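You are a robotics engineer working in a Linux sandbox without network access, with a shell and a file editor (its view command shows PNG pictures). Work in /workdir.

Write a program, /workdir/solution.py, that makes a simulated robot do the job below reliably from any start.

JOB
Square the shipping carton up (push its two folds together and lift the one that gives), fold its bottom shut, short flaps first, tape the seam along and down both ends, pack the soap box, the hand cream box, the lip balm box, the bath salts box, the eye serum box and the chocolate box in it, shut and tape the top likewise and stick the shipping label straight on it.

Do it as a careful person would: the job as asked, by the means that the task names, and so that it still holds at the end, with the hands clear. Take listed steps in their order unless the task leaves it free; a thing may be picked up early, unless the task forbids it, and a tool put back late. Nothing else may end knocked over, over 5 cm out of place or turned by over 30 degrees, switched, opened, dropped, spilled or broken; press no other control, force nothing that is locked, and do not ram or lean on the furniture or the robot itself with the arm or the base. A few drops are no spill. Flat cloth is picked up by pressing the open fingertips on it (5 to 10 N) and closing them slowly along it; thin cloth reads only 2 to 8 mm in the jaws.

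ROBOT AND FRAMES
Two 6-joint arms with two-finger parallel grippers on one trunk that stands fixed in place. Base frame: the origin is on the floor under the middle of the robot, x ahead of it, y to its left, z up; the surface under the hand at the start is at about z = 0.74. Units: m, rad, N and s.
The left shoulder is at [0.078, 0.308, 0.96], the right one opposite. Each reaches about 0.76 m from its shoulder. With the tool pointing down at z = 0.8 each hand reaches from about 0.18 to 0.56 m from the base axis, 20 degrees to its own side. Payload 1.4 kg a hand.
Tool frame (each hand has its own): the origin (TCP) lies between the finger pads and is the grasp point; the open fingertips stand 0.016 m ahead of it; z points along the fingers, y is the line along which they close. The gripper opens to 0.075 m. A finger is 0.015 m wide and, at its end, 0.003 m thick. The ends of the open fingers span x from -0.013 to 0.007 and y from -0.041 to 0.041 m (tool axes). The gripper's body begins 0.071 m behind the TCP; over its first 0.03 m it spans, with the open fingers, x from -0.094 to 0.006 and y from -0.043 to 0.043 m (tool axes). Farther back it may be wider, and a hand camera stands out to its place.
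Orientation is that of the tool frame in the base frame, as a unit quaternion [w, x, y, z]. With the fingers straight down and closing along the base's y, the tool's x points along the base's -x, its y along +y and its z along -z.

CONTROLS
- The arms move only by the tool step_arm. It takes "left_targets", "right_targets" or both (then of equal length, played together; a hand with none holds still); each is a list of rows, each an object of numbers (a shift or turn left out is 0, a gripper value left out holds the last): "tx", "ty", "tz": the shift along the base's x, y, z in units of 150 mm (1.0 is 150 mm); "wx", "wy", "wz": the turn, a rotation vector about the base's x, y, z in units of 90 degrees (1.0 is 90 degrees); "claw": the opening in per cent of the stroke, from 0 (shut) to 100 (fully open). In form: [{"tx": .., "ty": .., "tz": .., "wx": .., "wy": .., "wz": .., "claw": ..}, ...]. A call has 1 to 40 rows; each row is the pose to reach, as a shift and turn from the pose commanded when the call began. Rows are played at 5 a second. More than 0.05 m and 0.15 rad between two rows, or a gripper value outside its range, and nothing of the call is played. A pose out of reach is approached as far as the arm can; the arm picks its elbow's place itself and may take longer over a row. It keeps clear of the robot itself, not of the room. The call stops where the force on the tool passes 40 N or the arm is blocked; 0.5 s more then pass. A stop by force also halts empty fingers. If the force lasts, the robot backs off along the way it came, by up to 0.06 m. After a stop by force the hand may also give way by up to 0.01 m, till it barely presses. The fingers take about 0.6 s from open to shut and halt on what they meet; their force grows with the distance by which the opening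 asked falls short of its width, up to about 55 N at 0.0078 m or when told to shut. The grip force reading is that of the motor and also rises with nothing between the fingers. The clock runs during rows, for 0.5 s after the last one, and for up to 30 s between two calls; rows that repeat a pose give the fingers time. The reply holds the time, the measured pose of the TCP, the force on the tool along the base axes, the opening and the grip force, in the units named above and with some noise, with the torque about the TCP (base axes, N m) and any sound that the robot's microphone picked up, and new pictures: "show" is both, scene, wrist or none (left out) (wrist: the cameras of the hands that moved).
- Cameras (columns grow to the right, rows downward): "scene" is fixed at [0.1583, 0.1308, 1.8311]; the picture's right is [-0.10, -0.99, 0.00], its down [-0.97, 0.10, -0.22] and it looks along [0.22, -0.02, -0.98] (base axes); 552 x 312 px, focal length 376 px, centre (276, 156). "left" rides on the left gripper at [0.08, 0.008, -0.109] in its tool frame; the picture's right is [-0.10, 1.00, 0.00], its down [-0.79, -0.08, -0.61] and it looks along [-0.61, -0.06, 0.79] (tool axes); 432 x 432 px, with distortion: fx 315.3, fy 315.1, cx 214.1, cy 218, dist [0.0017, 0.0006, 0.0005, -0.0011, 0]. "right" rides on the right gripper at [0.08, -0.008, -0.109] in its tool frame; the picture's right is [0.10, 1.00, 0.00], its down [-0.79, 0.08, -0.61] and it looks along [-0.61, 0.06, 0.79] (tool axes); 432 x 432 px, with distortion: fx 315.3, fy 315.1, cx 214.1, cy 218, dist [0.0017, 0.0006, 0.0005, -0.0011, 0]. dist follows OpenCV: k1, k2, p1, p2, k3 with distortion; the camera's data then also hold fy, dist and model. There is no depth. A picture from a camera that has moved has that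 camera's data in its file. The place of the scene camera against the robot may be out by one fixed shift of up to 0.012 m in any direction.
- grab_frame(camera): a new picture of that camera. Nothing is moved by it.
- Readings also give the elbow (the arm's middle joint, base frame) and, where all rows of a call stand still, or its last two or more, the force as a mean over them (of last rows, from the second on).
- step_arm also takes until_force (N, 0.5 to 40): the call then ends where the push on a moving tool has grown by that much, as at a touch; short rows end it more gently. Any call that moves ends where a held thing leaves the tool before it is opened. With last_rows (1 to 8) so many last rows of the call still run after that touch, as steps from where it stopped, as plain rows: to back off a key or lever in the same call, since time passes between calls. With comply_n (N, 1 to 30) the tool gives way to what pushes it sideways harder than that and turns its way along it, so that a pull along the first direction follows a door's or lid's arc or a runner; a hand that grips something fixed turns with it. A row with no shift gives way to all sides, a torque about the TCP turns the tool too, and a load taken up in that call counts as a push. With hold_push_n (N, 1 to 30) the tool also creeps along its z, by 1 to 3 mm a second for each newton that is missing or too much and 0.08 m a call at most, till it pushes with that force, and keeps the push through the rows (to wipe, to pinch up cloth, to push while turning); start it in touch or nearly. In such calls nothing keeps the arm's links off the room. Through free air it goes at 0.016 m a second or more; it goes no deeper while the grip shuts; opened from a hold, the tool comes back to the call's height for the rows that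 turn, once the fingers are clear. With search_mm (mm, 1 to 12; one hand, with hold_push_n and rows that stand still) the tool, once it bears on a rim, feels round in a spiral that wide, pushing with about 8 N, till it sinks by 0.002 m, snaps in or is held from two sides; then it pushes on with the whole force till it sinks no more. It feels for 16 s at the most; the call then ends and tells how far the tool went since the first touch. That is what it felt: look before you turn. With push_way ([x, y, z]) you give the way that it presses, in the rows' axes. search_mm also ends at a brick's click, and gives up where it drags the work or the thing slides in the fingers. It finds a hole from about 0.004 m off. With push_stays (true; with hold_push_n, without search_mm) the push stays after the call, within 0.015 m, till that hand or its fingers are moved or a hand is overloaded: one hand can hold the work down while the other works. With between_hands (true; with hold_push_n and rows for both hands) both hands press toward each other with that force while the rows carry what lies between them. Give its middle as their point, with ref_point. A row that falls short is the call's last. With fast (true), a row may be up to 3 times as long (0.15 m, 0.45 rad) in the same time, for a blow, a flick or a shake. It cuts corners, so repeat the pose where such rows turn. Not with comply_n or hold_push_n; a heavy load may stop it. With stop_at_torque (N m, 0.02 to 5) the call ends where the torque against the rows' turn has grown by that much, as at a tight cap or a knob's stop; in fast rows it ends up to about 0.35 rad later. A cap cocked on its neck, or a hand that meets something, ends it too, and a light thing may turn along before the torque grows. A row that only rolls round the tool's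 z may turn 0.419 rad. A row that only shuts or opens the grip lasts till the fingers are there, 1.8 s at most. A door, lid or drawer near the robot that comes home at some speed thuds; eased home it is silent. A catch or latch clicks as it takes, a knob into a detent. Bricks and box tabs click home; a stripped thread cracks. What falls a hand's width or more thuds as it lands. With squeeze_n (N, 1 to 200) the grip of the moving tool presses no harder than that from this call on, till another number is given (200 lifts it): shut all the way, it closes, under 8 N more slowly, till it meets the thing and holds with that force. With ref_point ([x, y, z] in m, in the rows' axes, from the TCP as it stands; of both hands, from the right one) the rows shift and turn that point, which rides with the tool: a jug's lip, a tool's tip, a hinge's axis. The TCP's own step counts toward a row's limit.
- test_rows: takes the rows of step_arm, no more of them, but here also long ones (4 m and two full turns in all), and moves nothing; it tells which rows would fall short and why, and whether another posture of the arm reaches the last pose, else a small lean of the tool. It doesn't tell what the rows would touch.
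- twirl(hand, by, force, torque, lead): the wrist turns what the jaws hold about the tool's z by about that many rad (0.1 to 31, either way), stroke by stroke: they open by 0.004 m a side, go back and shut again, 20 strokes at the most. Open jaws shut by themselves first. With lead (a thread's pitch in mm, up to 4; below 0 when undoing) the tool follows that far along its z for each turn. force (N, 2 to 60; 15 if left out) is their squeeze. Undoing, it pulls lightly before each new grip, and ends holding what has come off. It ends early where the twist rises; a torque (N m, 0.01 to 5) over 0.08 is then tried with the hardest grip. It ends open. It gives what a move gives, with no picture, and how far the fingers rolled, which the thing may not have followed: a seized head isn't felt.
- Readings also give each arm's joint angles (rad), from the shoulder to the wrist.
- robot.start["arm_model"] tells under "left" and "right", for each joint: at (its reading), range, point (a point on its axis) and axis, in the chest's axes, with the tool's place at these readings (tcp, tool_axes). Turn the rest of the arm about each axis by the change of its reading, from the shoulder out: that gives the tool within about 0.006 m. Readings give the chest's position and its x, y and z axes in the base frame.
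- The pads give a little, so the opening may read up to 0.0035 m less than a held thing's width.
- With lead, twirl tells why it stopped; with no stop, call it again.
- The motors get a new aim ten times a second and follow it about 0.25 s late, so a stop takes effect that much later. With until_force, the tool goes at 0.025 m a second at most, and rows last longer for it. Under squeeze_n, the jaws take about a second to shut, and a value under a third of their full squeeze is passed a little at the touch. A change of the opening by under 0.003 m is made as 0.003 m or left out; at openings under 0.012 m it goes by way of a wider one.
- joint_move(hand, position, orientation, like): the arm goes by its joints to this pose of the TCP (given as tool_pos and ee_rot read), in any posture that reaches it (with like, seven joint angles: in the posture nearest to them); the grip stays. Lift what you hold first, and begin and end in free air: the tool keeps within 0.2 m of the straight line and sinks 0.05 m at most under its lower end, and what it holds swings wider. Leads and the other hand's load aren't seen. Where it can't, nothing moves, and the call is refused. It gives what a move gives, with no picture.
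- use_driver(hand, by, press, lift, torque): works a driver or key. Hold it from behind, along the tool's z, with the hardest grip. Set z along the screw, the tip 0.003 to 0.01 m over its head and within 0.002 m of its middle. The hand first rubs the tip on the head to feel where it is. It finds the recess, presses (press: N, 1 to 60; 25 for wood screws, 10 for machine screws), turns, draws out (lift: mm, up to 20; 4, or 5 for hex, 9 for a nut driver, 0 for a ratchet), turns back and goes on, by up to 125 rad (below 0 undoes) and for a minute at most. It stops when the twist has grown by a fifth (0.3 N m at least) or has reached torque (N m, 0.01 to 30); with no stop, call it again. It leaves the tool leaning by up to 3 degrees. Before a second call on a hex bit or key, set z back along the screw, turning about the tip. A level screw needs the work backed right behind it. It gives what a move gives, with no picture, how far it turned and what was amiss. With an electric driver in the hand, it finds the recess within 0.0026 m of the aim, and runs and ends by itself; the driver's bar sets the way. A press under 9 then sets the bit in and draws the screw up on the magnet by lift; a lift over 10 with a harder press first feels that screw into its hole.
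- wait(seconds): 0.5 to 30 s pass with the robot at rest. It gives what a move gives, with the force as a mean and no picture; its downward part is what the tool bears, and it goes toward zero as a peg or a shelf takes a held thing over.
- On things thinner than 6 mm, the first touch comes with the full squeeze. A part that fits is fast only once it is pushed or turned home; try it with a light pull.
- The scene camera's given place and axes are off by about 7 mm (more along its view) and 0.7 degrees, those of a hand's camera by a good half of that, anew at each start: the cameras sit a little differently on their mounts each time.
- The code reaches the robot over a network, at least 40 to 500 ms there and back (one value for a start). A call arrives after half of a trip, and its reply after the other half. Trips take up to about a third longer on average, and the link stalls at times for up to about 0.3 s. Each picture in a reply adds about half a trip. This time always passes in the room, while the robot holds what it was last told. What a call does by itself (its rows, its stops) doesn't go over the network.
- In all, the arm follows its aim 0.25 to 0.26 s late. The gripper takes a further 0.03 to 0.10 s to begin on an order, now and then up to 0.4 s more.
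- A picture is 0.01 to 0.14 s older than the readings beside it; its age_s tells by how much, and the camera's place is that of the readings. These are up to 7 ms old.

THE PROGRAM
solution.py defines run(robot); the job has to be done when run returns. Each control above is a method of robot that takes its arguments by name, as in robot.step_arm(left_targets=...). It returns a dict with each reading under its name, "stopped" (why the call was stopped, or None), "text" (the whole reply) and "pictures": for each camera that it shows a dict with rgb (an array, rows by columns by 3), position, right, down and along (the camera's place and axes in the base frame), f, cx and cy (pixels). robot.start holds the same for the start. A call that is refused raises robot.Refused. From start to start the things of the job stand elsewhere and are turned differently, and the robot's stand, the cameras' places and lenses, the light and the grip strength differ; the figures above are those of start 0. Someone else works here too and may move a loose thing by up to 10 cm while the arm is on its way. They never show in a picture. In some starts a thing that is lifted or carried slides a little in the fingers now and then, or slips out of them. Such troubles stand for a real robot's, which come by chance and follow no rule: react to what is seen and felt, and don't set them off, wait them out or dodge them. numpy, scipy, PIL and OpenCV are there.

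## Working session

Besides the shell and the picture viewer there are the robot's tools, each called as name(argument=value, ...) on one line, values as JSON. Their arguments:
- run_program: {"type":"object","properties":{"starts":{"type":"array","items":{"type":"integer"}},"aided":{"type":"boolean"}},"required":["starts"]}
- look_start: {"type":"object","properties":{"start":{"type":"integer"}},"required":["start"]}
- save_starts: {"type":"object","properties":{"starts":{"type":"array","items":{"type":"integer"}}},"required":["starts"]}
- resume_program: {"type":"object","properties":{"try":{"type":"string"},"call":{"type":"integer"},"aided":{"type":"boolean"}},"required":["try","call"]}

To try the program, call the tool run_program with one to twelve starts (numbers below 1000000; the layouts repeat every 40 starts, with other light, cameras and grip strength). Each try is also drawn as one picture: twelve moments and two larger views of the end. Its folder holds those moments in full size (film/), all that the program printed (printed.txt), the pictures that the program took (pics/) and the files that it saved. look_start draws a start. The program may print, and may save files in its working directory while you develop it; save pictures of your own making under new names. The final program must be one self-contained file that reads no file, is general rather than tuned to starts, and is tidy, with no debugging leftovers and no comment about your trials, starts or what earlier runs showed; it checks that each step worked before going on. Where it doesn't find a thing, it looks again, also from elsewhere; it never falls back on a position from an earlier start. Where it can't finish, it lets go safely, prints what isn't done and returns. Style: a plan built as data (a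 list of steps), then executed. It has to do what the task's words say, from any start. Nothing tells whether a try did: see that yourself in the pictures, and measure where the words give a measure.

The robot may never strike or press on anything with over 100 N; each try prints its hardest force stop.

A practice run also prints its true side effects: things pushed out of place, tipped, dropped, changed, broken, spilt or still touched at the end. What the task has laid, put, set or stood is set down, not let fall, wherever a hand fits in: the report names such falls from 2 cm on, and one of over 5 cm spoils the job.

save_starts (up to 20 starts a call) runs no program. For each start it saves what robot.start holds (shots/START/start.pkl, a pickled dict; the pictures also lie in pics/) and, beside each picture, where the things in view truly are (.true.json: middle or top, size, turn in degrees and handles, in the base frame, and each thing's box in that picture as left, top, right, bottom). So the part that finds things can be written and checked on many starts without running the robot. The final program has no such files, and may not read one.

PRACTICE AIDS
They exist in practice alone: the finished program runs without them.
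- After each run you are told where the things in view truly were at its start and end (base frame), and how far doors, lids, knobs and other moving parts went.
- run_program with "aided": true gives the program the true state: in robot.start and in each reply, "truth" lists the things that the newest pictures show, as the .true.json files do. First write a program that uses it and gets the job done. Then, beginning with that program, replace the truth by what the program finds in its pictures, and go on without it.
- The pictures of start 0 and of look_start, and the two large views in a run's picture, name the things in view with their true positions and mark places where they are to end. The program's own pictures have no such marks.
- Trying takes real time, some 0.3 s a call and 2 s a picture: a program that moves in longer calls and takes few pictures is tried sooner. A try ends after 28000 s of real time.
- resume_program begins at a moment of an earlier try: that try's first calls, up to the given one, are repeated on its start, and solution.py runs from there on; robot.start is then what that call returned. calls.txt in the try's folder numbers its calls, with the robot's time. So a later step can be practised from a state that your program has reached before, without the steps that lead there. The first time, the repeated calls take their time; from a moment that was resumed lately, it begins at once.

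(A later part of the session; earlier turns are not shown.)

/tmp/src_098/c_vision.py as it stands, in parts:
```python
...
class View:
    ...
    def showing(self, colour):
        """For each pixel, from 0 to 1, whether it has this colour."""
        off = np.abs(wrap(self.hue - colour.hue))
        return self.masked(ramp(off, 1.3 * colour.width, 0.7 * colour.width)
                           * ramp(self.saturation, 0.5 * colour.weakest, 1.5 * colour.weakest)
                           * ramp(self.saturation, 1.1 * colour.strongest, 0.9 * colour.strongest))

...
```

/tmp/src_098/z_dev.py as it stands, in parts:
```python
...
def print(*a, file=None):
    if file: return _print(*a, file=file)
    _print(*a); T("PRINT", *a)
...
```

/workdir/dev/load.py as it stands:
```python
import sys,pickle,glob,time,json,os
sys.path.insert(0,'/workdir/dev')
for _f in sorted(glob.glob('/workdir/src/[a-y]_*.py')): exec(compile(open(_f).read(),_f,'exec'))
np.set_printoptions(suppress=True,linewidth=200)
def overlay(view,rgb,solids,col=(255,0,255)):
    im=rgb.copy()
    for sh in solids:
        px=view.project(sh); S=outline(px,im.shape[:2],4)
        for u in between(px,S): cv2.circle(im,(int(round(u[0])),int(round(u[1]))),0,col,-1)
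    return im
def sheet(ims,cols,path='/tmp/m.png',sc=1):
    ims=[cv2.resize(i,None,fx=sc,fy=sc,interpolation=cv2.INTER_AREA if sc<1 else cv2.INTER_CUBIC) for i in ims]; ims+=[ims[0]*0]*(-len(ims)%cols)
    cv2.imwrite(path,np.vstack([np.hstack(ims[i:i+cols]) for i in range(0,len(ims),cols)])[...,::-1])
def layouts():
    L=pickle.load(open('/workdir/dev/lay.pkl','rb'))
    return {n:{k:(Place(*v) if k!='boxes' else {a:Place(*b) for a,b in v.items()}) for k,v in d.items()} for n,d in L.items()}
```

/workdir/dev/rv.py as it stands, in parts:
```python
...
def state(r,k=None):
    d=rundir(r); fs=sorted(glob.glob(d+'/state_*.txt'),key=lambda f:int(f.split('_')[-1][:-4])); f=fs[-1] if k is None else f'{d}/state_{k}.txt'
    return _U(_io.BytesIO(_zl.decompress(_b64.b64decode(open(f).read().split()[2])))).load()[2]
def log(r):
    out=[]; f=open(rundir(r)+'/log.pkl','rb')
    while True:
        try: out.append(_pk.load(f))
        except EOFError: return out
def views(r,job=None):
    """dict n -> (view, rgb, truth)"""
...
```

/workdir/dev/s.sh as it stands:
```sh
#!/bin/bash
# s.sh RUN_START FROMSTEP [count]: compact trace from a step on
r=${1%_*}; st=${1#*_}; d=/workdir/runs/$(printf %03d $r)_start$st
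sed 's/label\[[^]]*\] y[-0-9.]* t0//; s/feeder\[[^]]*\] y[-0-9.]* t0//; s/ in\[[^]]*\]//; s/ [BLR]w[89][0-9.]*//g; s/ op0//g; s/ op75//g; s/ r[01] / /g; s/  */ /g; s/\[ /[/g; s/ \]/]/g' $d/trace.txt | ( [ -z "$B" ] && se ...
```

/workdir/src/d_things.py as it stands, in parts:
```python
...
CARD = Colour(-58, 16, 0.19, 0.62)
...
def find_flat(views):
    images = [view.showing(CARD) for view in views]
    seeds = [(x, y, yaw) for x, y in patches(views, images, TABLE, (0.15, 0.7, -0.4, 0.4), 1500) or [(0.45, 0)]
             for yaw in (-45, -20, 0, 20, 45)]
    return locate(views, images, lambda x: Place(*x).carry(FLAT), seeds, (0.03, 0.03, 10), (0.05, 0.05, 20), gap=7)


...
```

```bash
cd /workdir && cat src/c_vision.py src/d_things.py
```

```text
# ---------------------------------------------------------------- seeing

Colour = namedtuple("Colour", "hue width weakest strongest")
Fit = namedtuple("Fit", "x share count")
CORNERS = np.array([(i, j, k) for i in (0, 1) for j in (0, 1) for k in (0, 1)], float)


def block(low, high):
    return V(*low) + CORNERS * (V(*high) - V(*low))


class View:
    """A hand camera's picture, with hue and saturation taken against the grey of hand and table."""

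    def __init__(self, picture, arm, q, claimed):
        self.arm, self.q = arm, q
        p, R = claimed
        axes = Rotation.from_matrix(np.array([picture[k] for k in ("right", "down", "along")]).T).as_matrix()
        self.mount = R.T @ (V(*picture["position"]) - p), R.T @ axes
        self.focal, self.centre = V(picture["f"], picture.get("fy", picture["f"])), V(picture["cx"], picture["cy"])
        logs = np.log(cv2.GaussianBlur(picture["rgb"].astype(np.float32), (0, 0), 0.7) + 6)
        self.light = np.exp(logs.mean(-1)) - 6
        chroma = logs[..., ::2] - logs[..., 1:2]
        grey = np.median(chroma[-32:].reshape(-1, 2), 0) + V(-0.015, 0.015)
        plain = (np.linalg.norm(chroma - grey, axis=-1) < 0.08) & (self.light > 100)
        if plain.sum() > 3000:
            grey = np.median(chroma[plain], 0)
        chroma -= grey
        self.saturation = np.linalg.norm(chroma, axis=-1)
        self.hue = np.degrees(np.arctan2(chroma[..., 1], chroma[..., 0]))

    def camera(self, error=None):
        error = self.arm.error if error is None else error
        p, R = self.arm.pose(self.q, error)
        return p + R @ (self.mount[0] + error[12:15]), R @ rotation(error[15:18]) @ self.mount[1]

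    def project(self, points, camera=None):
        position, axes = camera or self.camera()
        local = (points - position) @ axes
        return local[..., :2] / np.maximum(local[..., 2:], 0.02) * self.focal + self.centre

    def on_level(self, pixel, z):
        """Where the ray through this pixel meets that height."""
        position, axes = self.camera()
        ray = axes @ np.r_[(pixel - self.centre) / self.focal, 1]
        return position + ray * (z - position[2]) / min(ray[2], -0.05)

    def masked(self, image):
        """The image with NaN where the open fingers hide the view."""
        image = image.astype(np.float32)
        if self.arm.shade is not None:
            image[self.arm.shade] = np.nan
        return image

    def showing(self, colour):
        """For each pixel, from 0 to 1, whether it has this colour."""
        off = np.abs(wrap(self.hue - colour.hue))
        return self.masked(ramp(off, 1.3 * colour.width, 0.7 * colour.width)
                           * ramp(self.saturation, 0.5 * colour.weakest, 1.5 * colour.weakest)
                           * ramp(self.saturation, 1.1 * colour.strongest, 0.9 * colour.strongest))

    def showing_pale(self, colour):
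        """The same without its blurred fringe, and with the patches next to it that are so bright that their colour is washed out."""
        image = self.showing(colour)
        peak = cv2.dilate(self.saturation * (image > 0.5), np.ones((7, 7))) + 1e-3
        image *= ramp(self.saturation, 0.3 * peak, 0.6 * peak)
        around = cv2.medianBlur(np.uint8(np.clip(self.light, 0, 255)), 121)
        near = cv2.dilate(cv2.erode(np.uint8(image > 0.5), np.ones((3, 3))), np.ones((35, 35)))
        return np.maximum(image, np.float32(near * ramp(self.light - around, 10, 30) * ramp(self.light, 205, 225)))

    def sample(self, image, points):
        """The image's values where these points show; NaN where they are not in view."""
        pixels = self.project(np.reshape(points, (-1, 1, 3))).astype(np.float32)
        return cv2.remap(image, pixels, None, cv2.INTER_LINEAR, borderValue=np.nan)[:, 0]


def raster(solids, shape, scale=1.0):
    """The silhouette of projected convex solids."""
    mask = np.zeros(shape, np.uint8)
    for corners in np.round(((np.clip(solids, -4000, 4000) + 0.5) * scale - 0.5) * 16).astype(np.int32):
        cv2.fillConvexPoly(mask, cv2.convexHull(corners), 1, shift=4)
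    return mask


def between(solids, samples):
    k, i, j = samples[:, :3].astype(int).T
    return mix(solids[k, i], solids[k, j], samples[:, 3:4])


def outline(solids, shape, gap):
    """Samples along a silhouette; each is a solid, two of its corners, a share, and the outward normal."""
    samples = [np.zeros((0, 6))]
    for k, corners in enumerate(solids):
        hull = cv2.convexHull(corners.astype(np.float32), returnPoints=False)[:, 0]
        for i, j in zip(hull, np.roll(hull, -1)):
            way = corners[j] - corners[i]
            count = int(np.linalg.norm(way) / gap)
            if 0 < count < 500:
                normal = unit(V(way[1], -way[0]))
                normal *= np.sign(normal @ (corners[i] - corners.mean(0)) + 1e-9)
                samples.append(np.c_[np.tile([k, i, j], (count, 1)), (np.arange(count) + 0.5) / count,
                                     np.tile(normal, (count, 1))])
    samples = np.vstack(samples)
    pixels = between(solids, samples)
    samples = samples[((pixels > 4) & (pixels < V(*shape[::-1]) - 5)).all(1)]
    outside = np.round(between(solids, samples) + 1.6 * samples[:, 4:]).astype(int)
    return samples[raster(solids, shape)[outside[:, 1], outside[:, 0]] == 0]


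def edges(image, pixels, normals, reach):
    """Along each normal: how far off the best step out of the colour is, whether there is one, and whether in view."""
    if not len(pixels):
        return np.zeros(0), np.zeros(0, bool), np.zeros(0, bool)
    width, size = 3, 2 * reach + 1
    ways = np.arange(-reach - width, reach + width + 1)
    places = (pixels[:, None] + ways[None, :, None] * normals[:, None]).astype(np.float32)
    values = cv2.remap(image, places, None, cv2.INTER_LINEAR, borderValue=np.nan)
    steps = sum(values[:, width - k:width - k + size] - values[:, width + k:width + k + size]
                for k in range(1, width + 1)) / width
    in_view, steps, rows = ~np.isnan(steps[:, reach]), np.nan_to_num(steps), np.arange(len(pixels))
    best = (steps * (1 - 0.3 * np.abs(np.arange(size) - reach) / reach)).argmax(1)
    around = np.clip(best[:, None] + np.arange(-2, 3), 0, size - 1)
    weights = np.maximum(steps[rows[:, None], around] - 0.5 * steps[rows, best][:, None], 0) + 1e-9
    return (around * weights).sum(1) / weights.sum(1) - reach, steps[rows, best] > 0.45, in_view


def fit_outline(x, mean, spread, scene, images, reaches, gap=7, slack=2.5, more=lambda x: np.zeros(0)):
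    """Fit x so that the solids scene(x), projected into each image, have that image's outline.

    mean and spread are the prior; more(x) gives further misses, in pixels; misses within slack count as hits.
    """
    x, share, count = V(*x), 0.0, 0
    for reach in reaches:
        found, in_view = [], 0
        for solids, image in zip(scene(x), images):
            samples = outline(solids, image.shape, gap)
            pixels, normals = between(solids, samples), samples[:, 4:]
            offsets, good, seen = edges(image, pixels, normals, reach)
            found.append((samples[good], ((pixels * normals).sum(1) + offsets)[good]))
            in_view += seen.sum()

        def misses(at):
            return np.concatenate([(between(solids, samples) * samples[:, 4:]).sum(1) - goal
                                   for solids, (samples, goal) in zip(scene(at), found)] + [more(at)])

        miss, scale, change = misses(x), max(1.0, reach / 4), np.zeros(len(x))
        J = np.stack([(misses(x + 1e-3 * way) - miss) * 1e3 for way in np.diag(spread)], 1)
        for _ in range(6):
            weights = 0.25 / (scale + (miss + J @ change) ** 2 / scale) ** 2
            weights[len(miss) - len(more(x)):] = 0.5
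            change = -np.linalg.solve(J.T @ (weights[:, None] * J) + np.eye(len(x)),
                                      J.T @ (weights * miss) + (x - mean) / spread)
        x = x + change * spread
        count = int((np.abs(miss + J @ change) < slack).sum())
        share = count / max(in_view, 1)
    return Fit(x, share, count)


def fit_area(seeds, steps, scene, images):
    """The x, near the best of the seeds, whose silhouette covers most of the colour and least else."""
    gains = [cv2.resize(np.nan_to_num(2 * image - 1), None, fx=0.25, fy=0.25, interpolation=cv2.INTER_AREA)
             for image in images]

    def score(x):
        return sum((gain * raster(solids, gain.shape, 0.25)).sum() for solids, gain in zip(scene(x), gains))

    x = max((V(*seed) for seed in seeds), key=score)
    ways = [way for way in np.vstack([np.diag(steps), -np.diag(steps)]) if way.any()]
    best = score(x)
    for scale in (1, 0.5, 0.25, 0.125):
        for _ in range(12):
            before = best
            for way in ways:
                trial = score(x + scale * way)
                if trial > best:
                    x, best = x + scale * way, trial
            if best == before:
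                break
    return x


def patches(views, images, z, region, least):
    """Middles, at this height, of the patches of a colour within (x0, x1, y0, y1), the biggest first."""
    every, middles = [], []
    for view, image in zip(views, images):
        _, _, stats, pixels = cv2.connectedComponentsWithStats((image > 0.5).astype(np.uint8))
        every += [(area, *view.on_level(pixel, z)[:2]) for area, pixel in zip(stats[1:, cv2.CC_STAT_AREA], pixels[1:]) if area > least]
    for _, x, y in sorted(every, reverse=True):
        if region[0] < x < region[1] and region[2] < y < region[3] and all(math.dist((x, y), other) > 0.02 for other in middles):
            middles.append((x, y))
    return middles[:20]


def locate(views, images, solids, seeds, steps, spread, gap=5, slack=2.5, setback=0.0):
    """Fit the parameters of solids(x) to these images, coarsely from the seeds and then finely."""
    cameras = [(position - setback * axes[:, 2], axes) for position, axes in (view.camera() for view in views)]

    def scene(x):
        shape = solids(x)
        return [view.project(shape, camera) for view, camera in zip(views, cameras)]

    x = fit_area(seeds, steps, scene, images)
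    return fit_outline(x, x, V(*spread), scene, images, (12, 8, 5, round(slack + 1.5)), gap, slack)


def search(views, images, solids, region, yaws, least, gap=5, slack=2.5):
    """The place of a rigid thing: each patch of its colour is tried as each of its solids, till one fits well."""
    best, size = Fit(None, 0.0, 0), np.ptp(solids[..., 0])
    for x, y in patches(views, images, solids[..., 2].max(), region, least):
        seeds = [(*(V(x, y, 0) - Rz(yaw) @ middle)[:2], yaw) for middle in solids.mean(1) for yaw in yaws]
        fit = locate(views, images, lambda place: Place(*place).carry(solids), seeds, (size / 12, size / 12, 7), (0.02, 0.02, 20), gap, slack)
        best = max(best, fit, key=lambda fit: fit.share * min(fit.count, 60))
        if found(best, 60, 0.8):
            break
    return best


def found(fit, count, share=0.6):
    return fit.count >= count and fit.share >= share


def fingertips(views):
    """What the open fingers hide in these views, and the pixels of their two tips."""
    brightest = np.max([view.light for view in views], 0)
    _, labels = cv2.connectedComponents((brightest < 0.62 * np.median(brightest[:150])).astype(np.uint8))
    shade = np.isin(labels, [labels[310, 70], labels[310, 370], labels[420, 216]]) & (labels > 0)
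    p, R = views[0].arm.pose(views[0].q)
    tips = []
    for column, row in views[0].project(FINGERTIPS @ R.T + p).astype(int):
        rows, columns = np.nonzero(shade[row - 28:row + 28, column - 25:column + 25])
        if not len(rows) or rows.min() == 0:
            raise Trouble("the fingertips do not stand out in the pictures")
        tips.append((column - 25 + columns[rows < rows.min() + 3].mean(), row - 28 + rows.min()))
    return cv2.dilate(shade.astype(np.uint8), np.ones((9, 9))) > 0, np.array(tips)


def gap(a, b):
    """How far two convex solids are apart, seen from above; below zero where they overlap."""
    hulls = [cv2.convexHull(np.float32(solid[:, :2]))[:, 0] for solid in (a, b)]
    sides = np.vstack([np.roll(hull, -1, 0) - hull for hull in hulls])
    normals = sides[:, ::-1] * (1, -1) / np.linalg.norm(sides, axis=1, keepdims=True)
    p, q = (hull @ normals.T for hull in hulls)
    return np.maximum(p.min(0) - q.max(0), q.min(0) - p.max(0)).max()


# ---------------------------------------------------------------- the things

CARD = Colour(-58, 16, 0.19, 0.62)
FINGERTIPS = np.array([(0.005, -0.04, 0.016), (0.005, 0.04, 0.016)])
CARD_THICKNESS = 0.0035


def flat_panel(y0, y1, z0, z1, half):
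    corners = block((-half, y0, TABLE), (half, y1, TABLE + CARD_THICKNESS))
    corners[:, 2] += np.where(CORNERS[:, 1] > 0, z1, z0)
    return corners


# The flat carton: each wall, and the same again with its two flaps.  Its folds are at y = -0.185 and 0.185.
FLAT = np.array([flat_panel(y0 + inset, y1 - inset, z0, z1, half)
                 for y0, y1, z0, z1, flaps in ((-0.035, 0.185, 0, 0, 0.1235), (-0.185, -0.035, 0.005, 0, 0.1192),
                                               (0.035, 0.185, 0.006, 0.0035, 0.1192),
                                               (-0.185, 0.035, 0.006, 0.006, 0.1235))
                 for inset, half in ((-0.001, 0.048), (0.0028, flaps))])


def find_flat(views):
    images = [view.showing(CARD) for view in views]
    seeds = [(x, y, yaw) for x, y in patches(views, images, TABLE, (0.15, 0.7, -0.4, 0.4), 1500) or [(0.45, 0)]
             for yaw in (-45, -20, 0, 20, 45)]
    return locate(views, images, lambda x: Place(*x).carry(FLAT), seeds, (0.03, 0.03, 10), (0.05, 0.05, 20), gap=7)


def fit_arms(views, flat):
    """Both arms' errors and the flat carton's place, from its outline in all these views."""
    arms = {view.arm.name: view.arm for view in views}
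    size, tips = len(ERROR_SPREAD), {}
    for hand, arm in arms.items():
        arm.error = np.zeros(size)
        own = [view for view in views if view.arm is arm]
        arm.shade, pixels = fingertips(own)
        tips[hand] = own[0], pixels

    def error(x, hand):
        return x[3:].reshape(2, size)[HANDS.index(hand)]

    def scene(x):
        shape = Place(*x[:3]).carry(FLAT)
        return [view.project(shape, view.camera(error(x, view.arm.name))) for view in views]

    def other_misses(x):
        """The fingertips have to show where they do, and straight ahead the TCP is about where it is read."""
        misses = []
        for hand, (view, pixels) in tips.items():
            arm = arms[hand]
            p, R = arm.pose(view.q, error(x, hand))
            misses += list(view.project(FINGERTIPS @ R.T + p, view.camera(error(x, hand))) - pixels)
            misses.append((arm.pose(AHEAD, error(x, hand))[0] - arm.chain(AHEAD)[0]) / 0.002)
        return np.concatenate(misses)

    mean = np.r_[flat[:3], np.zeros(2 * size)]
    fit = fit_outline(mean, mean, np.r_[0.1, 0.1, 30, ERROR_SPREAD, ERROR_SPREAD], scene,
                      [view.showing(CARD) for view in views], (50, 40, 25, 15, 8, 5, 4), more=other_misses)
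    for hand, arm in arms.items():
        arm.error = error(fit.x, hand)
    return fit


# The standing carton in its own axes: y runs along the seam, the far side is at +x.
HALF_LENGTH, HALF_WIDTH = 0.11, 0.075
HINGE_BOTTOM_UP, HINGE_TOP_UP, FLAP = 0.911, 0.838, 0.075
# lying is 1 where the bottom faces the robot and -1 where it faces away; hinge is the height of the upper flaps' creases.
Carton = namedtuple("Carton", "place skew flaps lying hinge", defaults=[0, HINGE_BOTTOM_UP])


def carton_solids(x, hinge, lying=0):
    """Walls and upper flaps for x: place, skew, and how far the left, right, far and near flaps lean in."""
    along, across = V(0, 1, 0), Rz(x[3]) @ V(1, 0, 0)
    sides = ((HALF_LENGTH * along, across, HALF_WIDTH, 0.004), (-HALF_LENGTH * along, -across, HALF_WIDTH, 0.004),
             (HALF_WIDTH * across, -along, HALF_LENGTH, 0), (-HALF_WIDTH * across, along, HALF_LENGTH, 0))
    u, v, w = (CORNERS * V(2, CARD_THICKNESS, 1) - V(1, CARD_THICKNESS / 2, 0)).T[:, :, None]
    solids = []
    for (middle, way, half, lower), lean in zip(sides, x[4:]):
        out = V(-way[1], way[0], 0)
        pivot = middle + CARD_THICKNESS / 2 * out + (hinge - lower) * UP
        solids.append(pivot + u * (half + 0.002) * way + v * out + w * (TABLE - pivot[2]) * UP)
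        rise, face = cosd(lean) * UP - sind(lean) * out, cosd(lean) * out + sind(lean) * UP
        solids.append(pivot + u * (half - 0.002) * way + v * face + w * FLAP * rise)
    if hinge == HINGE_TOP_UP:
        solids.append(block((-HALF_WIDTH, -HALF_LENGTH, TABLE), (HALF_WIDTH, HALF_LENGTH, TABLE + CARD_THICKNESS)))
    solids = np.array(solids)
    if lying:
        solids = (solids - 0.8635 * UP) @ Ry(90 * lying) + (TABLE + HALF_WIDTH * across[0] + CARD_THICKNESS) * UP
    return Place(*x[:3]).carry(solids)


def find_carton(views, expected, far=False):
    """The opened carton, looked for near where and how it is expected, or else far around."""
    images = [view.showing(CARD) for view in views]
    loose = expected.hinge == HINGE_BOTTOM_UP
    mean = V(*expected.place[:3], expected.skew * loose, *expected.flaps)
    shifts, turns = ((-0.1, -0.05, 0, 0.05, 0.1), (-60, -30, 0, 30, 60, 90)) if far else ((0,), (0,))
    seeds = [mean + V(x, y, yaw, 0, 0, 0, 0, 0) for x in shifts for y in shifts for yaw in turns]
    return locate(views, images, lambda x: carton_solids(x, expected.hinge, expected.lying), seeds,
                  (0.015, 0.015, 8, 0, 0, 0, 0, 0), (0.02, 0.02, 15, 5 if loose else 0.3, 12, 12, 12, 12), slack=4.5, setback=0.005)


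Box = namedtuple("Box", "name length width height colour")
BOXES = [Box("soap box", 0.078, 0.052, 0.028, Colour(11, 24, 0.075, 0.45)),
         Box("hand cream box", 0.095, 0.040, 0.030, Colour(-131, 20, 0.13, 2)),
         Box("lip balm box", 0.072, 0.030, 0.024, Colour(-83, 11, 0.3, 2)),
         Box("bath salts box", 0.075, 0.050, 0.032, Colour(61, 20, 0.13, 2)),
         Box("eye serum box", 0.085, 0.032, 0.032, Colour(139, 18, 0.14, 2)),
         Box("chocolate box", 0.085, 0.054, 0.022, Colour(5, 16, 0.36, 3))]


def box_solid(box):
    return block((-box.length / 2, -box.width / 2, 0), (box.length / 2, box.width / 2, box.height))


def find_box(views, box, region, raised=0):
    """Place of a box that lies flat within (x0, x1, y0, y1), with its length along its own x.

    In the carton its sides may take on the colour of the card, so that only its top shows.
    """
    images, whole = [view.showing_pale(box.colour) for view in views], box_solid(box)[None] + (TABLE + raised) * UP
    shapes = [whole] + [np.maximum(whole, V(-1, -1, whole[..., 2].max() - 0.001))] * bool(raised)
    return max((search(views, images, solids, region, range(-75, 91, 15), 60, 4, 3) for solids in shapes), key=lambda fit: fit.share)


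def disc(x, y, radius, z):
    angles = np.arange(8) * math.pi / 4
    return np.c_[x + radius * np.cos(angles), y + radius * np.sin(angles), np.full(8, z)]


# The tape gun in its own axes, as it lies on its side: x runs from the butt to the roller.
GUN_BLUE = Colour(134, 18, 0.22, 2)
GUN_LEVEL = 0.766
GUN_HANDLE, GUN_HUB = block((-0.152, -0.028, 0.7515), (-0.025, -0.008, 0.7825)), disc(0.035, 0.011, 0.0368, 0.7914)
GUN_ROLL = np.vstack([disc(0.035, 0.011, 0.06, z) for z in (TABLE, 0.792)])
GUN_NOSE = block((0.05, -0.062, TABLE), (0.155, -0.012, 0.792))
ROLLER, BUTT, GUN_MIDDLE = V(0.142, -0.049, 0), V(-0.153, -0.018, 0), V(0.01, 0, 0)
ROLLER_RADIUS, GUN_WEIGHT = 0.012, 4.3


def find_gun(views, region):
    return search(views, [view.showing(GUN_BLUE) for view in views], np.array([GUN_HANDLE, GUN_HUB]), region, range(-180, 180, 10), 300)


LABEL_LEVEL = 0.815
LABEL = block((-0.057, -0.038, 0), (0.057, 0.038, 0.0001))
FEEDER = block((-0.06, -0.058, TABLE), (0.085, 0.058, LABEL_LEVEL))


def label_image(view):
    """What is plain and nearly as bright as the brightest, with the print filled in."""
    plain = view.saturation < 0.14
    top = np.percentile(view.light[plain], 99)
    white = np.nan_to_num(view.masked(ramp(view.light, 0.74 * top, 0.9 * top) * plain))
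    return view.masked(cv2.morphologyEx(white, cv2.MORPH_CLOSE, np.ones((9, 9))))


def paper_image(view):
    """What has no colour, as the label has none where it shows against the carton."""
    plain = np.maximum(ramp(view.saturation, 0.27, 0.15), view.light < 50)
    return view.masked(cv2.morphologyEx(np.float32(plain), cv2.MORPH_CLOSE, np.ones((5, 5))))


def find_label(views, region):
    return search(views, [label_image(view) for view in views], LABEL[None] + LABEL_LEVEL * UP, region, range(-60, 61, 15), 500)
```

```bash
cd /workdir && dev/s.sh 101_66 3 40; dev/s.sh 101_66 4 40; echo; dev/s.sh 101_77 3 8; cat src/e_job.py | sed -n 1,92p; sed -n 114,170p src/e_job.py; cat dev/rv.py
```

```text
==== 3 bring the flat carton within easy reach
[35] t=98 | l [0.268 0.254 1.028] e[-0 -0 0] F[0 0 -2] | r [0.243 0.021 1.008] e[0 -3 -1] F[0 -2 -1] 
[36] left t=98 Bt0 Bw178 Lt0 Lw2
[37] right t=98 Bt0 Bw178 Rt-0 Rw2
[38] t=106 | l [0.489 0.323 0.851] e[-2 -2 1] r5 F[-3 -1 -1] GIVE5 | r [0.304 -0.023 0.853] e[0 2 3] F[-2 -1 -0] 
[39] t=109 | l [0.493 0.323 0.743] e[2 -1 13] F[3 1 3] GIVE4 | r [0.305 -0.024 0.738] e[1 1 8] r15 F[-1 -1 3] GIVE15 
[40] t=115 | l [0.464 0.332 0.862] e[-1 -1 -4] F[-2 -1 -1] | r [0.376 -0.033 0.856] e[2 -3 -5] F[-0 -1 -1] GIVE15 
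[41] t=120 | l [0.274 0.258 1.029] e[1 -0 0] F[0 -0 2] | r [0.246 0.03 1.007] e[0 2 -2] F[1 2 0] 
[42] left t=120 Bw178 Lw2 Rt-0 Rw2
[43] right t=120 Bt0 Bw178 Lw2 Rw2
==== 4 square the carton up
[44] t=127 | l [0.455 0.351 0.852] e[-1 -1 2] F[-4 -1 1] | r [0.352 -0.028 0.853] e[-0 1 3] F[-2 -0 -0] 
[45] t=130 | l [0.458 0.353 0.742] e[2 1 12] F[-2 0 3] | r [0.353 -0.029 0.74] e[1 1 10] F[-2 -2 8] 
[46] NOTE ['stopped in row 5 (left hand): the force on the tool passed its limit at 40 N (the readings are from after the stop); the commanded pose is n']
[46] t=132 | l [0.448 0.338 0.745] e[-5 -4 3] r3 F[2 1 -0] | r [0.354 -0.023 0.741] e[-0 -4 0] F[0 1 -1] stopped in row 5 (left hand): the force on the tool passed its limit at 40 N (the rea
PRINT square the carton up: the move was stopped: stopped in row 5 (left hand): the force on the tool passed its limit at 40 N (the readings are from after the stop); the commanded pose is n
==== None withdraw
[48] t=138 | l [0.45 0.373 1.015] e[3 0 -6] r17 F[-1 -0 -1] op12 GIVE17 | r [0.337 -0.016 1.025] e[3 7 4] r3 F[-2 -3 -2] op12 
[49] t=141 | l [0.182 0.22 1.067] e[5 1 -1] F[2 1 -0] | r [0.182 -0.213 1.067] e[3 10 2] r2 F[1 0 2] 
[52] t=147 | l [0.289 0.207 1.113] e[-1 0 -1] F[-0 0 0] | r [0.275 -0.028 1.099] e[-0 -2 -2] F[1 1 -0] 
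[53] left t=147 Bw178 Lw2 Rw2
[54] right t=147 Bw178 Lw2 Rw2
[55] t=151 | l [0.359 0.233 1.075] e[-0 -1 1] F[-3 -0 -0] | r [0.354 -0.048 1.078] e[-1 1 -0] F[-1 -1 -2] 
[56] left t=151 Bw178 Lw2 Rw2
[57] right t=151 Bt0 Bw178 Lw2
[58] t=156 | l [0.256 0.261 1.158] e[4 0 2] F[1 1 -0] | r [0.25 -0.084 1.161] e[2 2 -1] F[1 1 -0] 
[59] left t=156
[60] right t=156
==== 3 bring the flat carton within easy reach
[61] t=160 | l [0.299 0.264 1.032] e[-1 -0 2] F[0 -0 1] | r [0.27 0.037 1.016] e[-0 -0 5] F[0 0 1] 
[62] left t=160 Bw178 Lw2 Rt0.1 Rw2
[63] right t=160 Bt0 Bw178 Lw2 Rw2
==== 4 square the carton up
[64] t=167 | l [0.457 0.358 0.853] e[1 -0 3] F[-4 -2 -0] | r [0.347 -0.023 0.85] e[-2 0 -0] F[-2 -2 -0] 
[65] t=170 | l [0.459 0.358 0.742] e[2 0 12] F[-2 -1 4] | r [0.351 -0.023 0.74] e[1 1 10] F[-2 -2 8] 
[66] t=173 | l [0.452 0.346 0.743] e[-1 -2 0] F[3 4 5] | r [0.354 -0.006 0.743] e[2 7 3] r2 F[-1 -2 1] 
[67] t=179 | l [0.44 0.295 0.791] e[6 14 -9] r3 F[3 9 -2] | r [0.372 -0.056 0.828] e[-11 -14 -11] r5 F[0 -7 -1] 
[68] t=183 | l [0.407 0.142 0.891] e[-3 -5 0] r2 F[2 6 0] | r [0.407 -0.009 0.894] e[-3 -0 5] F[-0 -8 1] 
[70] t=200 | l [0.409 0.251 0.986] e[-1 -2 -3] F[-0 -1 -2] | r [0.41 -0.078 0.958] e[-0 -0 -4] F[-0 1 -1] 
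[71] t=207 | l [0.292 0.207 1.115] e[1 -1 1] F[1 0 1] | r [0.276 -0.026 1.097] e[1 0 -4] F[-0 -1 -0] 
==== 4 square the carton up
[44] t=127 | l [0.455 0.351 0.852] e[-1 -1 2] F[-4 -1 1] | r [0.352 -0.028 0.853] e[-0 1 3] F[-2 -0 -0] 
[45] t=130 | l [0.458 0.353 0.742] e[2 1 12] F[-2 0 3] | r [0.353 -0.029 0.74] e[1 1 10] F[-2 -2 8] 
[46] NOTE ['stopped in row 5 (left hand): the force on the tool passed its limit at 40 N (the readings are from after the stop); the commanded pose is n']
[46] t=132 | l [0.448 0.338 0.745] e[-5 -4 3] r3 F[2 1 -0] | r [0.354 -0.023 0.741] e[-0 -4 0] F[0 1 -1] stopped in row 5 (left hand): the force on the tool passed its limit at 40 N (the rea
PRINT square the carton up: the move was stopped: stopped in row 5 (left hand): the force on the tool passed its limit at 40 N (the readings are from after the stop); the commanded pose is n
==== None withdraw
[48] t=138 | l [0.45 0.373 1.015] e[3 0 -6] r17 F[-1 -0 -1] op12 GIVE17 | r [0.337 -0.016 1.025] e[3 7 4] r3 F[-2 -3 -2] op12 
[49] t=141 | l [0.182 0.22 1.067] e[5 1 -1] F[2 1 -0] | r [0.182 -0.213 1.067] e[3 10 2] r2 F[1 0 2] 
[52] t=147 | l [0.289 0.207 1.113] e[-1 0 -1] F[-0 0 0] | r [0.275 -0.028 1.099] e[-0 -2 -2] F[1 1 -0] 
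[53] left t=147 Bw178 Lw2 Rw2
[54] right t=147 Bw178 Lw2 Rw2
[55] t=151 | l [0.359 0.233 1.075] e[-0 -1 1] F[-3 -0 -0] | r [0.354 -0.048 1.078] e[-1 1 -0] F[-1 -1 -2] 
[56] left t=151 Bw178 Lw2 Rw2
[57] right t=151 Bt0 Bw178 Lw2
[58] t=156 | l [0.256 0.261 1.158] e[4 0 2] F[1 1 -0] | r [0.25 -0.084 1.161] e[2 2 -1] F[1 1 -0] 
[59] left t=156
[60] right t=156
==== 3 bring the flat carton within easy reach
[61] t=160 | l [0.299 0.264 1.032] e[-1 -0 2] F[0 -0 1] | r [0.27 0.037 1.016] e[-0 -0 5] F[0 0 1] 
[62] left t=160 Bw178 Lw2 Rt0.1 Rw2
[63] right t=160 Bt0 Bw178 Lw2 Rw2
==== 4 square the carton up
[64] t=167 | l [0.457 0.358 0.853] e[1 -0 3] F[-4 -2 -0] | r [0.347 -0.023 0.85] e[-2 0 -0] F[-2 -2 -0] 
[65] t=170 | l [0.459 0.358 0.742] e[2 0 12] F[-2 -1 4] | r [0.351 -0.023 0.74] e[1 1 10] F[-2 -2 8] 
[66] t=173 | l [0.452 0.346 0.743] e[-1 -2 0] F[3 4 5] | r [0.354 -0.006 0.743] e[2 7 3] r2 F[-1 -2 1] 
[67] t=179 | l [0.44 0.295 0.791] e[6 14 -9] r3 F[3 9 -2] | r [0.372 -0.056 0.828] e[-11 -14 -11] r5 F[0 -7 -1] 
[68] t=183 | l [0.407 0.142 0.891] e[-3 -5 0] r2 F[2 6 0] | r [0.407 -0.009 0.894] e[-3 -0 5] F[-0 -8 1] 
[70] t=200 | l [0.409 0.251 0.986] e[-1 -2 -3] F[-0 -1 -2] | r [0.41 -0.078 0.958] e[-0 -0 -4] F[-0 1 -1] 
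[71] t=207 | l [0.292 0.207 1.115] e[1 -1 1] F[1 0 1] | r [0.276 -0.026 1.097] e[1 0 -4] F[-0 -1 -0] 
[72] left t=207 C[0.426, 0.084, 0.742] y-90 t0 Bt0.1
[73] right t=207 C[0.426, 0.084, 0.742] y-90 t0 Bt0.1
==== 5 stand it bottom up
[74] t=213 | l [0.285 0.133 0.934] e[1 0 0] F[2 -1 2] | r [0.181 -0.222 1.066] e[2 1 1] F[-0 0 2] 
[75] t=214 | l [0.328 0.096 0.906] e[-2 1 -2] F[-0 0 -1] 
[76] t=217 | l [0.335 0.092 0.938] e[4 -3 14] r3 F[1 1 1] op3 
[77] t=222 | l [0.492 0.119 0.977] e[2 -0 9] r2 F[3 -2 6] op2 
[78] t=224 | l [0.492 0.118 0.975] e[2 -1 7] F[1 -1 2] op40 
[79] t=226 | l [0.485 0.159 1.025] e[1 -1 1] F[4 -1 2] op40 
[80] t=230 | l [0.277 0.206 1.113] e[1 -2 -1] F[-0 -0 2] op74 | r [0.261 -0.029 1.097] e[-0 -2 -3] F[-1 -2 -2] 

==== 3 bring the flat carton within easy reach
[55] t=108 | l [0.231 0.124 1.011] e[1 -2 -1] F[0 -1 2] | r [0.23 -0.113 1.013] e[0 -0 1] F[-0 2 0] 
[56] left t=108 Bt0 Bw178 Lw2
[57] right t=108 Bt0 Bw178 Rt-0 Rw2
[58] t=113 | l [0.175 0.219 1.066] e[1 -1 -1] F[0 -0 -2] | r [0.176 -0.218 1.069] e[1 -1 -3] F[-0 1 -1] 
[59] left t=113 Bw178 Rt-0 Rw2
[60] right t=113 Bw178 Rt-0 Rw2
[61] t=117 | l [0.231 0.126 1.013] e[1 1 1] F[1 2 -1] | r [0.232 -0.113 1.014] e[0 -1 2] F[0 -0 0] 
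# ---------------------------------------------------------------- looking over the bench

# Camera places and wrist rolls that together tell an arm's errors apart; y is for the left arm.
CALIBRATION_VIEWS = [((0.30, 0.28, 1.08), 35), ((0.46, 0.35, 1.10), 100), ((0.45, 0.35, 1.03), -100),
                     ((0.24, 0.43, 1.08), -100), ((0.20, 0.21, 1.21), -100)]
# What to look at, how far behind it the camera stands, and the wrist's roll: together these show an arm's side of the table.
SURVEY = [(0.42, 0.38, 0.17, 0), (0.26, 0.36, 0.06, 0), (0.57, 0.36, 0.22, 0), (0.4, 0.21, 0.15, 0),
          (0.25, 0.52, 0.02, 90), (0.36, 0.54, 0.15, 0), (0.26, 0.21, 0.05, 0), (0.55, 0.54, 0.22, 0)]
BOX_REGION, GUN_REGION = (0.15, 0.78, -0.1, 0.68), (0.12, 0.72, -0.68, 0.05)


class Job:
    """The robot, and what is known of the things."""

    def __init__(self, robot):
        self.rig = Rig(robot)
        self.flat = self.carton = self.label = self.gun = self.gun_home = self.parking = self.spot = self.bench = None
        self.boxes, self.shapes, self.held = {}, {}, {}
        self.guesses = []
        self.bare = set()
        self.failures = 0

    @property
    def hinge(self):
        return self.carton.hinge if self.carton else HINGE_BOTTOM_UP

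    @property
    def free_hands(self):
        return [hand for hand in HANDS if hand not in self.held]


class Grasp(namedtuple("Grasp", "axes at level")):
    """The tool's axes and TCP in a thing's own axes, and the height of their origin when it lies on the table."""

    def aim(self, point, axes, ref=ZERO, force=ZERO, weight=GUN_WEIGHT):
        """The thing has these axes, and its point ref stands at this point and pushes with this force."""
        target = aim(point, axes @ self.axes, force, self.axes.T @ (ref - self.at))
        return target._replace(wrench=target.wrench + weight * np.r_[UP, np.cross(axes @ (GUN_MIDDLE - self.at), UP)])

    def slid(self, aside, deeper, pivot):
        axes = self.axes @ Ry(pivot)
        return self._replace(axes=axes, at=self.at + axes @ V(aside, 0, deeper))

    def lying(self, place, up=0, weight=0):
        return self.aim(place(*self.at) + (self.level + up) * UP, place.axes, self.at, weight=weight)


def look(rig, **gazes):
    """A picture from each hand, given its camera's place, what to look at, and the wrist's roll."""
    rig.swing(**{hand: rig.arms[hand].gaze(*gaze) for hand, gaze in gazes.items()})
    return [rig.view(hand) for hand in gazes]


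def slippage(job, hand, grasp, solid, view, image):
    """See how a thing that was taken with this grasp sits in the hand now.  Returns how far it has slid and pivoted, if it shows."""
    p, R = job.rig.pose(hand)

    def solids(x):
        slid = grasp.slid(*x)
        return (solid[None] - slid.at) @ slid.axes @ R.T + p

    seeds = list(itertools.product((0, -0.02, 0.02), [0], (0, -20, 20)))
    fit = locate([view], [image], solids, seeds, (0.005, 0.003, 4), (0.01, 0.005, 8), gap=4, slack=3)
    if not found(fit, 35):
        return None
    job.held[hand] = grasp.slid(*fit.x)
    return np.abs(fit.x)


def mirrored(hand, point):
    return V(point[0], SIDE[hand] * point[1], point[2])


def around(place, reach):
    return place.x - reach, place.x + reach, place.y - reach, place.y + reach


def look_for_flat(job):
    rig = job.rig
    rig.swing(**{hand: rig.home(hand) for hand in HANDS})
    views = [rig.view(hand) for hand in HANDS]
    for y in (0.1, -0.15, None):
        fit = find_flat(views)
        if found(fit, 30, 0.12):
            job.flat = Place(fit.x[0], fit.x[1], wrap(fit.x[2], 180))
            return views
        if y is not None:
            views = look(rig, **{hand: (mirrored(hand, (0.28, 0.25, 1.15)), V(0.42, y, TABLE)) for hand in HANDS})
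    raise Trouble("the flat carton is not to be seen")


def look_at_flat(job):


def survey(job, hands):
    """Ever more views of the table from each of these hands."""
    views = {hand: [] for hand in hands}
    for x, y, back, roll in SURVEY:
        gazes = {hand: (mirrored(hand, (x - back, y, TABLE + 0.41)), mirrored(hand, (x, y, TABLE)), roll) for hand in hands}
        for hand, view in zip(hands, look(job.rig, **gazes)):
            views[hand].append(view)
        yield views


def take_stock(job):
    """Find the boxes, the tape gun and the label, and choose where to work."""
    for views in itertools.islice(survey(job, HANDS), 2, None):
        boxes = {box.name: find_box(views["left"], box, BOX_REGION) for box in BOXES}
        gun, label = find_gun(views["right"], GUN_REGION), find_label(views["right"], GUN_REGION)
        if all(found(fit, 40) for fit in (*boxes.values(), gun, label)):
            break
    else:
        raise Trouble("not all the things are to be seen")
    job.boxes = {name: Place(*fit.x[:2], wrap(fit.x[2], 180)) for name, fit in boxes.items()}
    job.gun, job.label = Place(*gun.x), Place(*label.x)
    xs, ys, _, _ = np.transpose(list(job.boxes.values()))
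    job.bench = max(xs.min(), 0.31), xs.max(), max(ys.max(), min(ys.mean() + 0.17, 0.5))
    nearest = min(place.y for place in job.boxes.values() if place.x < 0.55)
    job.spot = Place(0.412, np.clip(max(nearest - 0.245, job.gun.y + 0.29), 0.035, 0.095), 15)


def expect_flaps(job, flaps):
    """At the next look each flap may lean as flaps tells, or still about as it does."""
    leans = [[new, mix(was, new, 0.25)][:1 + (abs(new - was) > 20)] for was, new in zip(job.carton.flaps, flaps)]
    job.guesses = [job.carton._replace(flaps=guess) for guess in itertools.product(*leans)]


def sees_carton(job, views, far=False):
    """Find the carton in these views, in the likeliest of the states that it may be in."""
    fits = [(find_carton(views, guess, far), guess) for guess in job.guesses or [job.carton]]
    fit, guess = max(fits, key=lambda pair: pair[0].share + 0.05 * (pair is fits[0]))
    if not found(fit, 60 * min(len(views), 2), 0.7):
        return False
    job.carton = guess._replace(place=Place(*fit.x[:2], wrap(fit.x[2], 180)), skew=fit.x[3], flaps=tuple(fit.x[4:]))
    job.guesses = []
    return True


def look_at_carton(job):
    """Find the carton anew, with the cameras of the hands that are free."""
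    likeliest, views = (job.guesses or [job.carton])[0], []
    target = likeliest.place(z=likeliest.hinge - 0.04)
    for back, aside, height, roll in ((0.17, 0.21, 0.33, -60), (0.1, 0.26, 0.27, -35), (0.2, 0.28, 0.38, -50)):
        views += look(job.rig, **{hand: (target + mirrored(hand, (-back, aside, height)), target, roll) for hand in job.free_hands})
        if len(views) > 1 and (sees_carton(job, views) or sees_carton(job, views, far=True)):
            return views
    raise Trouble("the carton does not stand as it should")


"""views of a run, rebuilt offline with the calibrated arms of its state file"""
exec(open('/workdir/dev/load.py').read())
import pickle as _pk, io as _io, zlib as _zl, base64 as _b64
class _U(_pk.Unpickler):
    def persistent_load(s,n): return None if n=='SPY' else globals()[n]
def rundir(r):
    a,_,st=str(r).partition('_'); return glob.glob(f'/workdir/runs/{int(a):03d}_start{st or "*"}')[0]
def state(r,k=None):
    d=rundir(r); fs=sorted(glob.glob(d+'/state_*.txt'),key=lambda f:int(f.split('_')[-1][:-4])); f=fs[-1] if k is None else f'{d}/state_{k}.txt'
    return _U(_io.BytesIO(_zl.decompress(_b64.b64decode(open(f).read().split()[2])))).load()[2]
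def log(r):
    out=[]; f=open(rundir(r)+'/log.pkl','rb')
    while True:
        try: out.append(_pk.load(f))
        except EOFError: return out
def views(r,job=None):
    """dict n -> (view, rgb, truth)"""
    d=rundir(r); job=job or state(r); L=log(r); files=sorted(glob.glob(d+'/pics/*.png')); files=[f for f in files if not os.path.basename(f).startswith('000')]
    grabs=[]; rd={}
    for e in L:
        rd.update(e)
        if e['call']=='grab_frame': grabs.append(dict(rd))
    files=files[-len(grabs):]; out={}
    for f,e in zip(files,grabs):
        h=f[:-4].split('_')[-1]
        if h=='scene': continue
        pic=json.load(open(f[:-4]+'.json')); pic['rgb']=cv2.imread(f)[...,::-1].copy()
        w,x,y,z=e[h+'_ee_rot']; v=View(pic,job.rig.arms[h],np.delete(e[h+'_joint angles'],2),(V(*e[h+'_tool_pos']),Rotation.from_quat([x,y,z,w]).as_matrix())); v.rgb=pic['rgb']; v.truth=e.get('truth'); v.file=f; out[e['n']]=v
    return out
```

```bash
cd /workdir && cat dev/load.py | head -40; cat > /tmp/a.py <<'E'
exec(open('/workdir/dev/rv.py').read())
vs=views('101_77'); job=state('101_77'); print(job.flat, job.carton)
pair=[vs[56],vs[57]]
fit=find_flat(pair); print(fit)
cv2.imwrite('/tmp/m.png',np.hstack([np.hstack([v.rgb[...,::-1],cv2.cvtColor(np.uint8(np.nan_to_num(v.showing(CARD))*255),cv2.COLOR_GRAY2BGR)]) for v in pair]))
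E
python3 /tmp/a.py
python3 - <<'E'
import pickle
f=open('/workdir/runs/101_start66/log.pkl','rb')
while True:
    try: e=pickle.load(f)
    except EOFError: break
    if e['n'] in (45,46,65,66): print(e['n'],{k:e[k] for k in e if 'left' in k and 'elbow' not in k}); print(e['text'][:300])
E
```

```text
import sys,pickle,glob,time,json,os
sys.path.insert(0,'/workdir/dev')
for _f in sorted(glob.glob('/workdir/src/[a-y]_*.py')): exec(compile(open(_f).read(),_f,'exec'))
np.set_printoptions(suppress=True,linewidth=200)
def overlay(view,rgb,solids,col=(255,0,255)):
    im=rgb.copy()
    for sh in solids:
        px=view.project(sh); S=outline(px,im.shape[:2],4)
        for u in between(px,S): cv2.circle(im,(int(round(u[0])),int(round(u[1]))),0,col,-1)
    return im
def sheet(ims,cols,path='/tmp/m.png',sc=1):
    ims=[cv2.resize(i,None,fx=sc,fy=sc,interpolation=cv2.INTER_AREA if sc<1 else cv2.INTER_CUBIC) for i in ims]; ims+=[ims[0]*0]*(-len(ims)%cols)
    cv2.imwrite(path,np.vstack([np.hstack(ims[i:i+cols]) for i in range(0,len(ims),cols)])[...,::-1])
def layouts():
    L=pickle.load(open('/workdir/dev/lay.pkl','rb'))
    return {n:{k:(Place(*v) if k!='boxes' else {a:Place(*b) for a,b in v.items()}) for k,v in d.items()} for n,d in L.items()}
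Place(x=np.float64(0.37657084202879126), y=np.float64(0.0059160705965285885), yaw=np.float64(-37.42524287732314), raised=0.0) None
Fit(x=array([  0.38172351,   0.00760566, -37.31917275]), share=np.float64(0.6698113207547169), count=142)
45 {'left_tool_pos': [0.4571, 0.3602, 0.7572], 'left_ee_rot': [0.066, 0.144, 0.933, -0.322], 'left_contact_force': [-1.5, 0.1, 3.2], 'left_torque': [0.04, 0.03, -0.02], 'left_opening': 0.0, 'left_grip_force': 36.2, 'left_joint angles': [-0.34, 1.079, 0.0, 1.21, 1.079, 0.934, -0.719], "left joints allow a turn about the tool's z of": [1.222, -2.793]}
t: 130.1
left_tool_pos: [0.4571, 0.3602, 0.7572]
left_ee_rot: [0.066, 0.144, 0.933, -0.322]
left_contact_force: [-1.5, 0.1, 3.2]
left_torque: [0.04, 0.03, -0.02]
left_opening: 0.0
left_grip_force: 36.2
left_joint angles: [-0.34, 1.079, 0.0, 1.21, 1.079, 0.934, -0.719]
left_elbow: [0.298, 0.3841, 1.0
46 {'left_tool_pos': [0.4476, 0.3447, 0.7606], 'left_ee_rot': [0.048, 0.132, 0.929, -0.343], 'left_contact_force': [2.0, 0.9, -0.5], 'left_torque': [-0.02, 0.03, 0.01], 'left_opening': 0.0, 'left_grip_force': 0.0, 'left_joint angles': [-0.323, 1.068, 0.0, 1.244, 1.096, 0.906, -0.698], "left joints allow a turn about the tool's z of": [1.222, -2.793], 'stopped in row 5 (left hand)': 'the force on the tool passed its limit at 40 N (the readings are from after the stop); the commanded pose is now the measured one'}
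t: 131.8
left_tool_pos: [0.4476, 0.3447, 0.7606]
left_ee_rot: [0.048, 0.132, 0.929, -0.343]
left_contact_force: [2.0, 0.9, -0.5]
left_torque: [-0.02, 0.03, 0.01]
left_opening: 0.0
left_grip_force: 0.0
left_joint angles: [-0.323, 1.068, 0.0, 1.244, 1.096, 0.906, -0.698]
left_elbow: [0.2981, 0.3802, 1
65 {'left_tool_pos': [0.4572, 0.3654, 0.7574], 'left_ee_rot': [0.062, 0.145, 0.933, -0.324], 'left_contact_force': [-2.5, -1.2, 3.9], 'left_torque': [0.05, -0.02, -0.05], 'left_opening': 0.0, 'left_grip_force': 42.0, 'left_joint angles': [-0.349, 1.098, 0.0, 1.171, 1.115, 0.935, -0.74], "left joints allow a turn about the tool's z of": [1.222, -2.793]}
t: 170.5
left_tool_pos: [0.4572, 0.3654, 0.7574]
left_ee_rot: [0.062, 0.145, 0.933, -0.324]
left_contact_force: [-2.5, -1.2, 3.9]
left_torque: [0.05, -0.02, -0.05]
left_opening: 0.0
left_grip_force: 42.0
left_joint angles: [-0.349, 1.098, 0.0, 1.171, 1.115, 0.935, -0.74]
left_elbow: [0.3001, 0.3871,
66 {'left_tool_pos': [0.4503, 0.3524, 0.7576], 'left_ee_rot': [0.056, 0.141, 0.93, -0.334], 'left_contact_force': [2.6, 4.3, 4.8], 'left_mean force': [0.3, 2.02, 5.12], 'left_torque': [0.02, 0.0, -0.05], 'left_opening': 0.0, 'left_grip_force': 41.9, 'left_joint angles': [-0.332, 1.073, 0.0, 1.23, 1.089, 0.92, -0.719], "left joints allow a turn about the tool's z of": [1.222, -2.793]}
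t: 172.9
left_tool_pos: [0.4503, 0.3524, 0.7576]
left_ee_rot: [0.056, 0.141, 0.93, -0.334]
left_contact_force: [2.6, 4.3, 4.8]
left_mean force: [0.3, 2.02, 5.12]
left_torque: [0.02, 0.0, -0.05]
left_opening: 0.0
left_grip_force: 41.9
left_joint angles: [-0.332, 1.073, 0.0, 1.23, 1.089, 0.92, -0.719]
```

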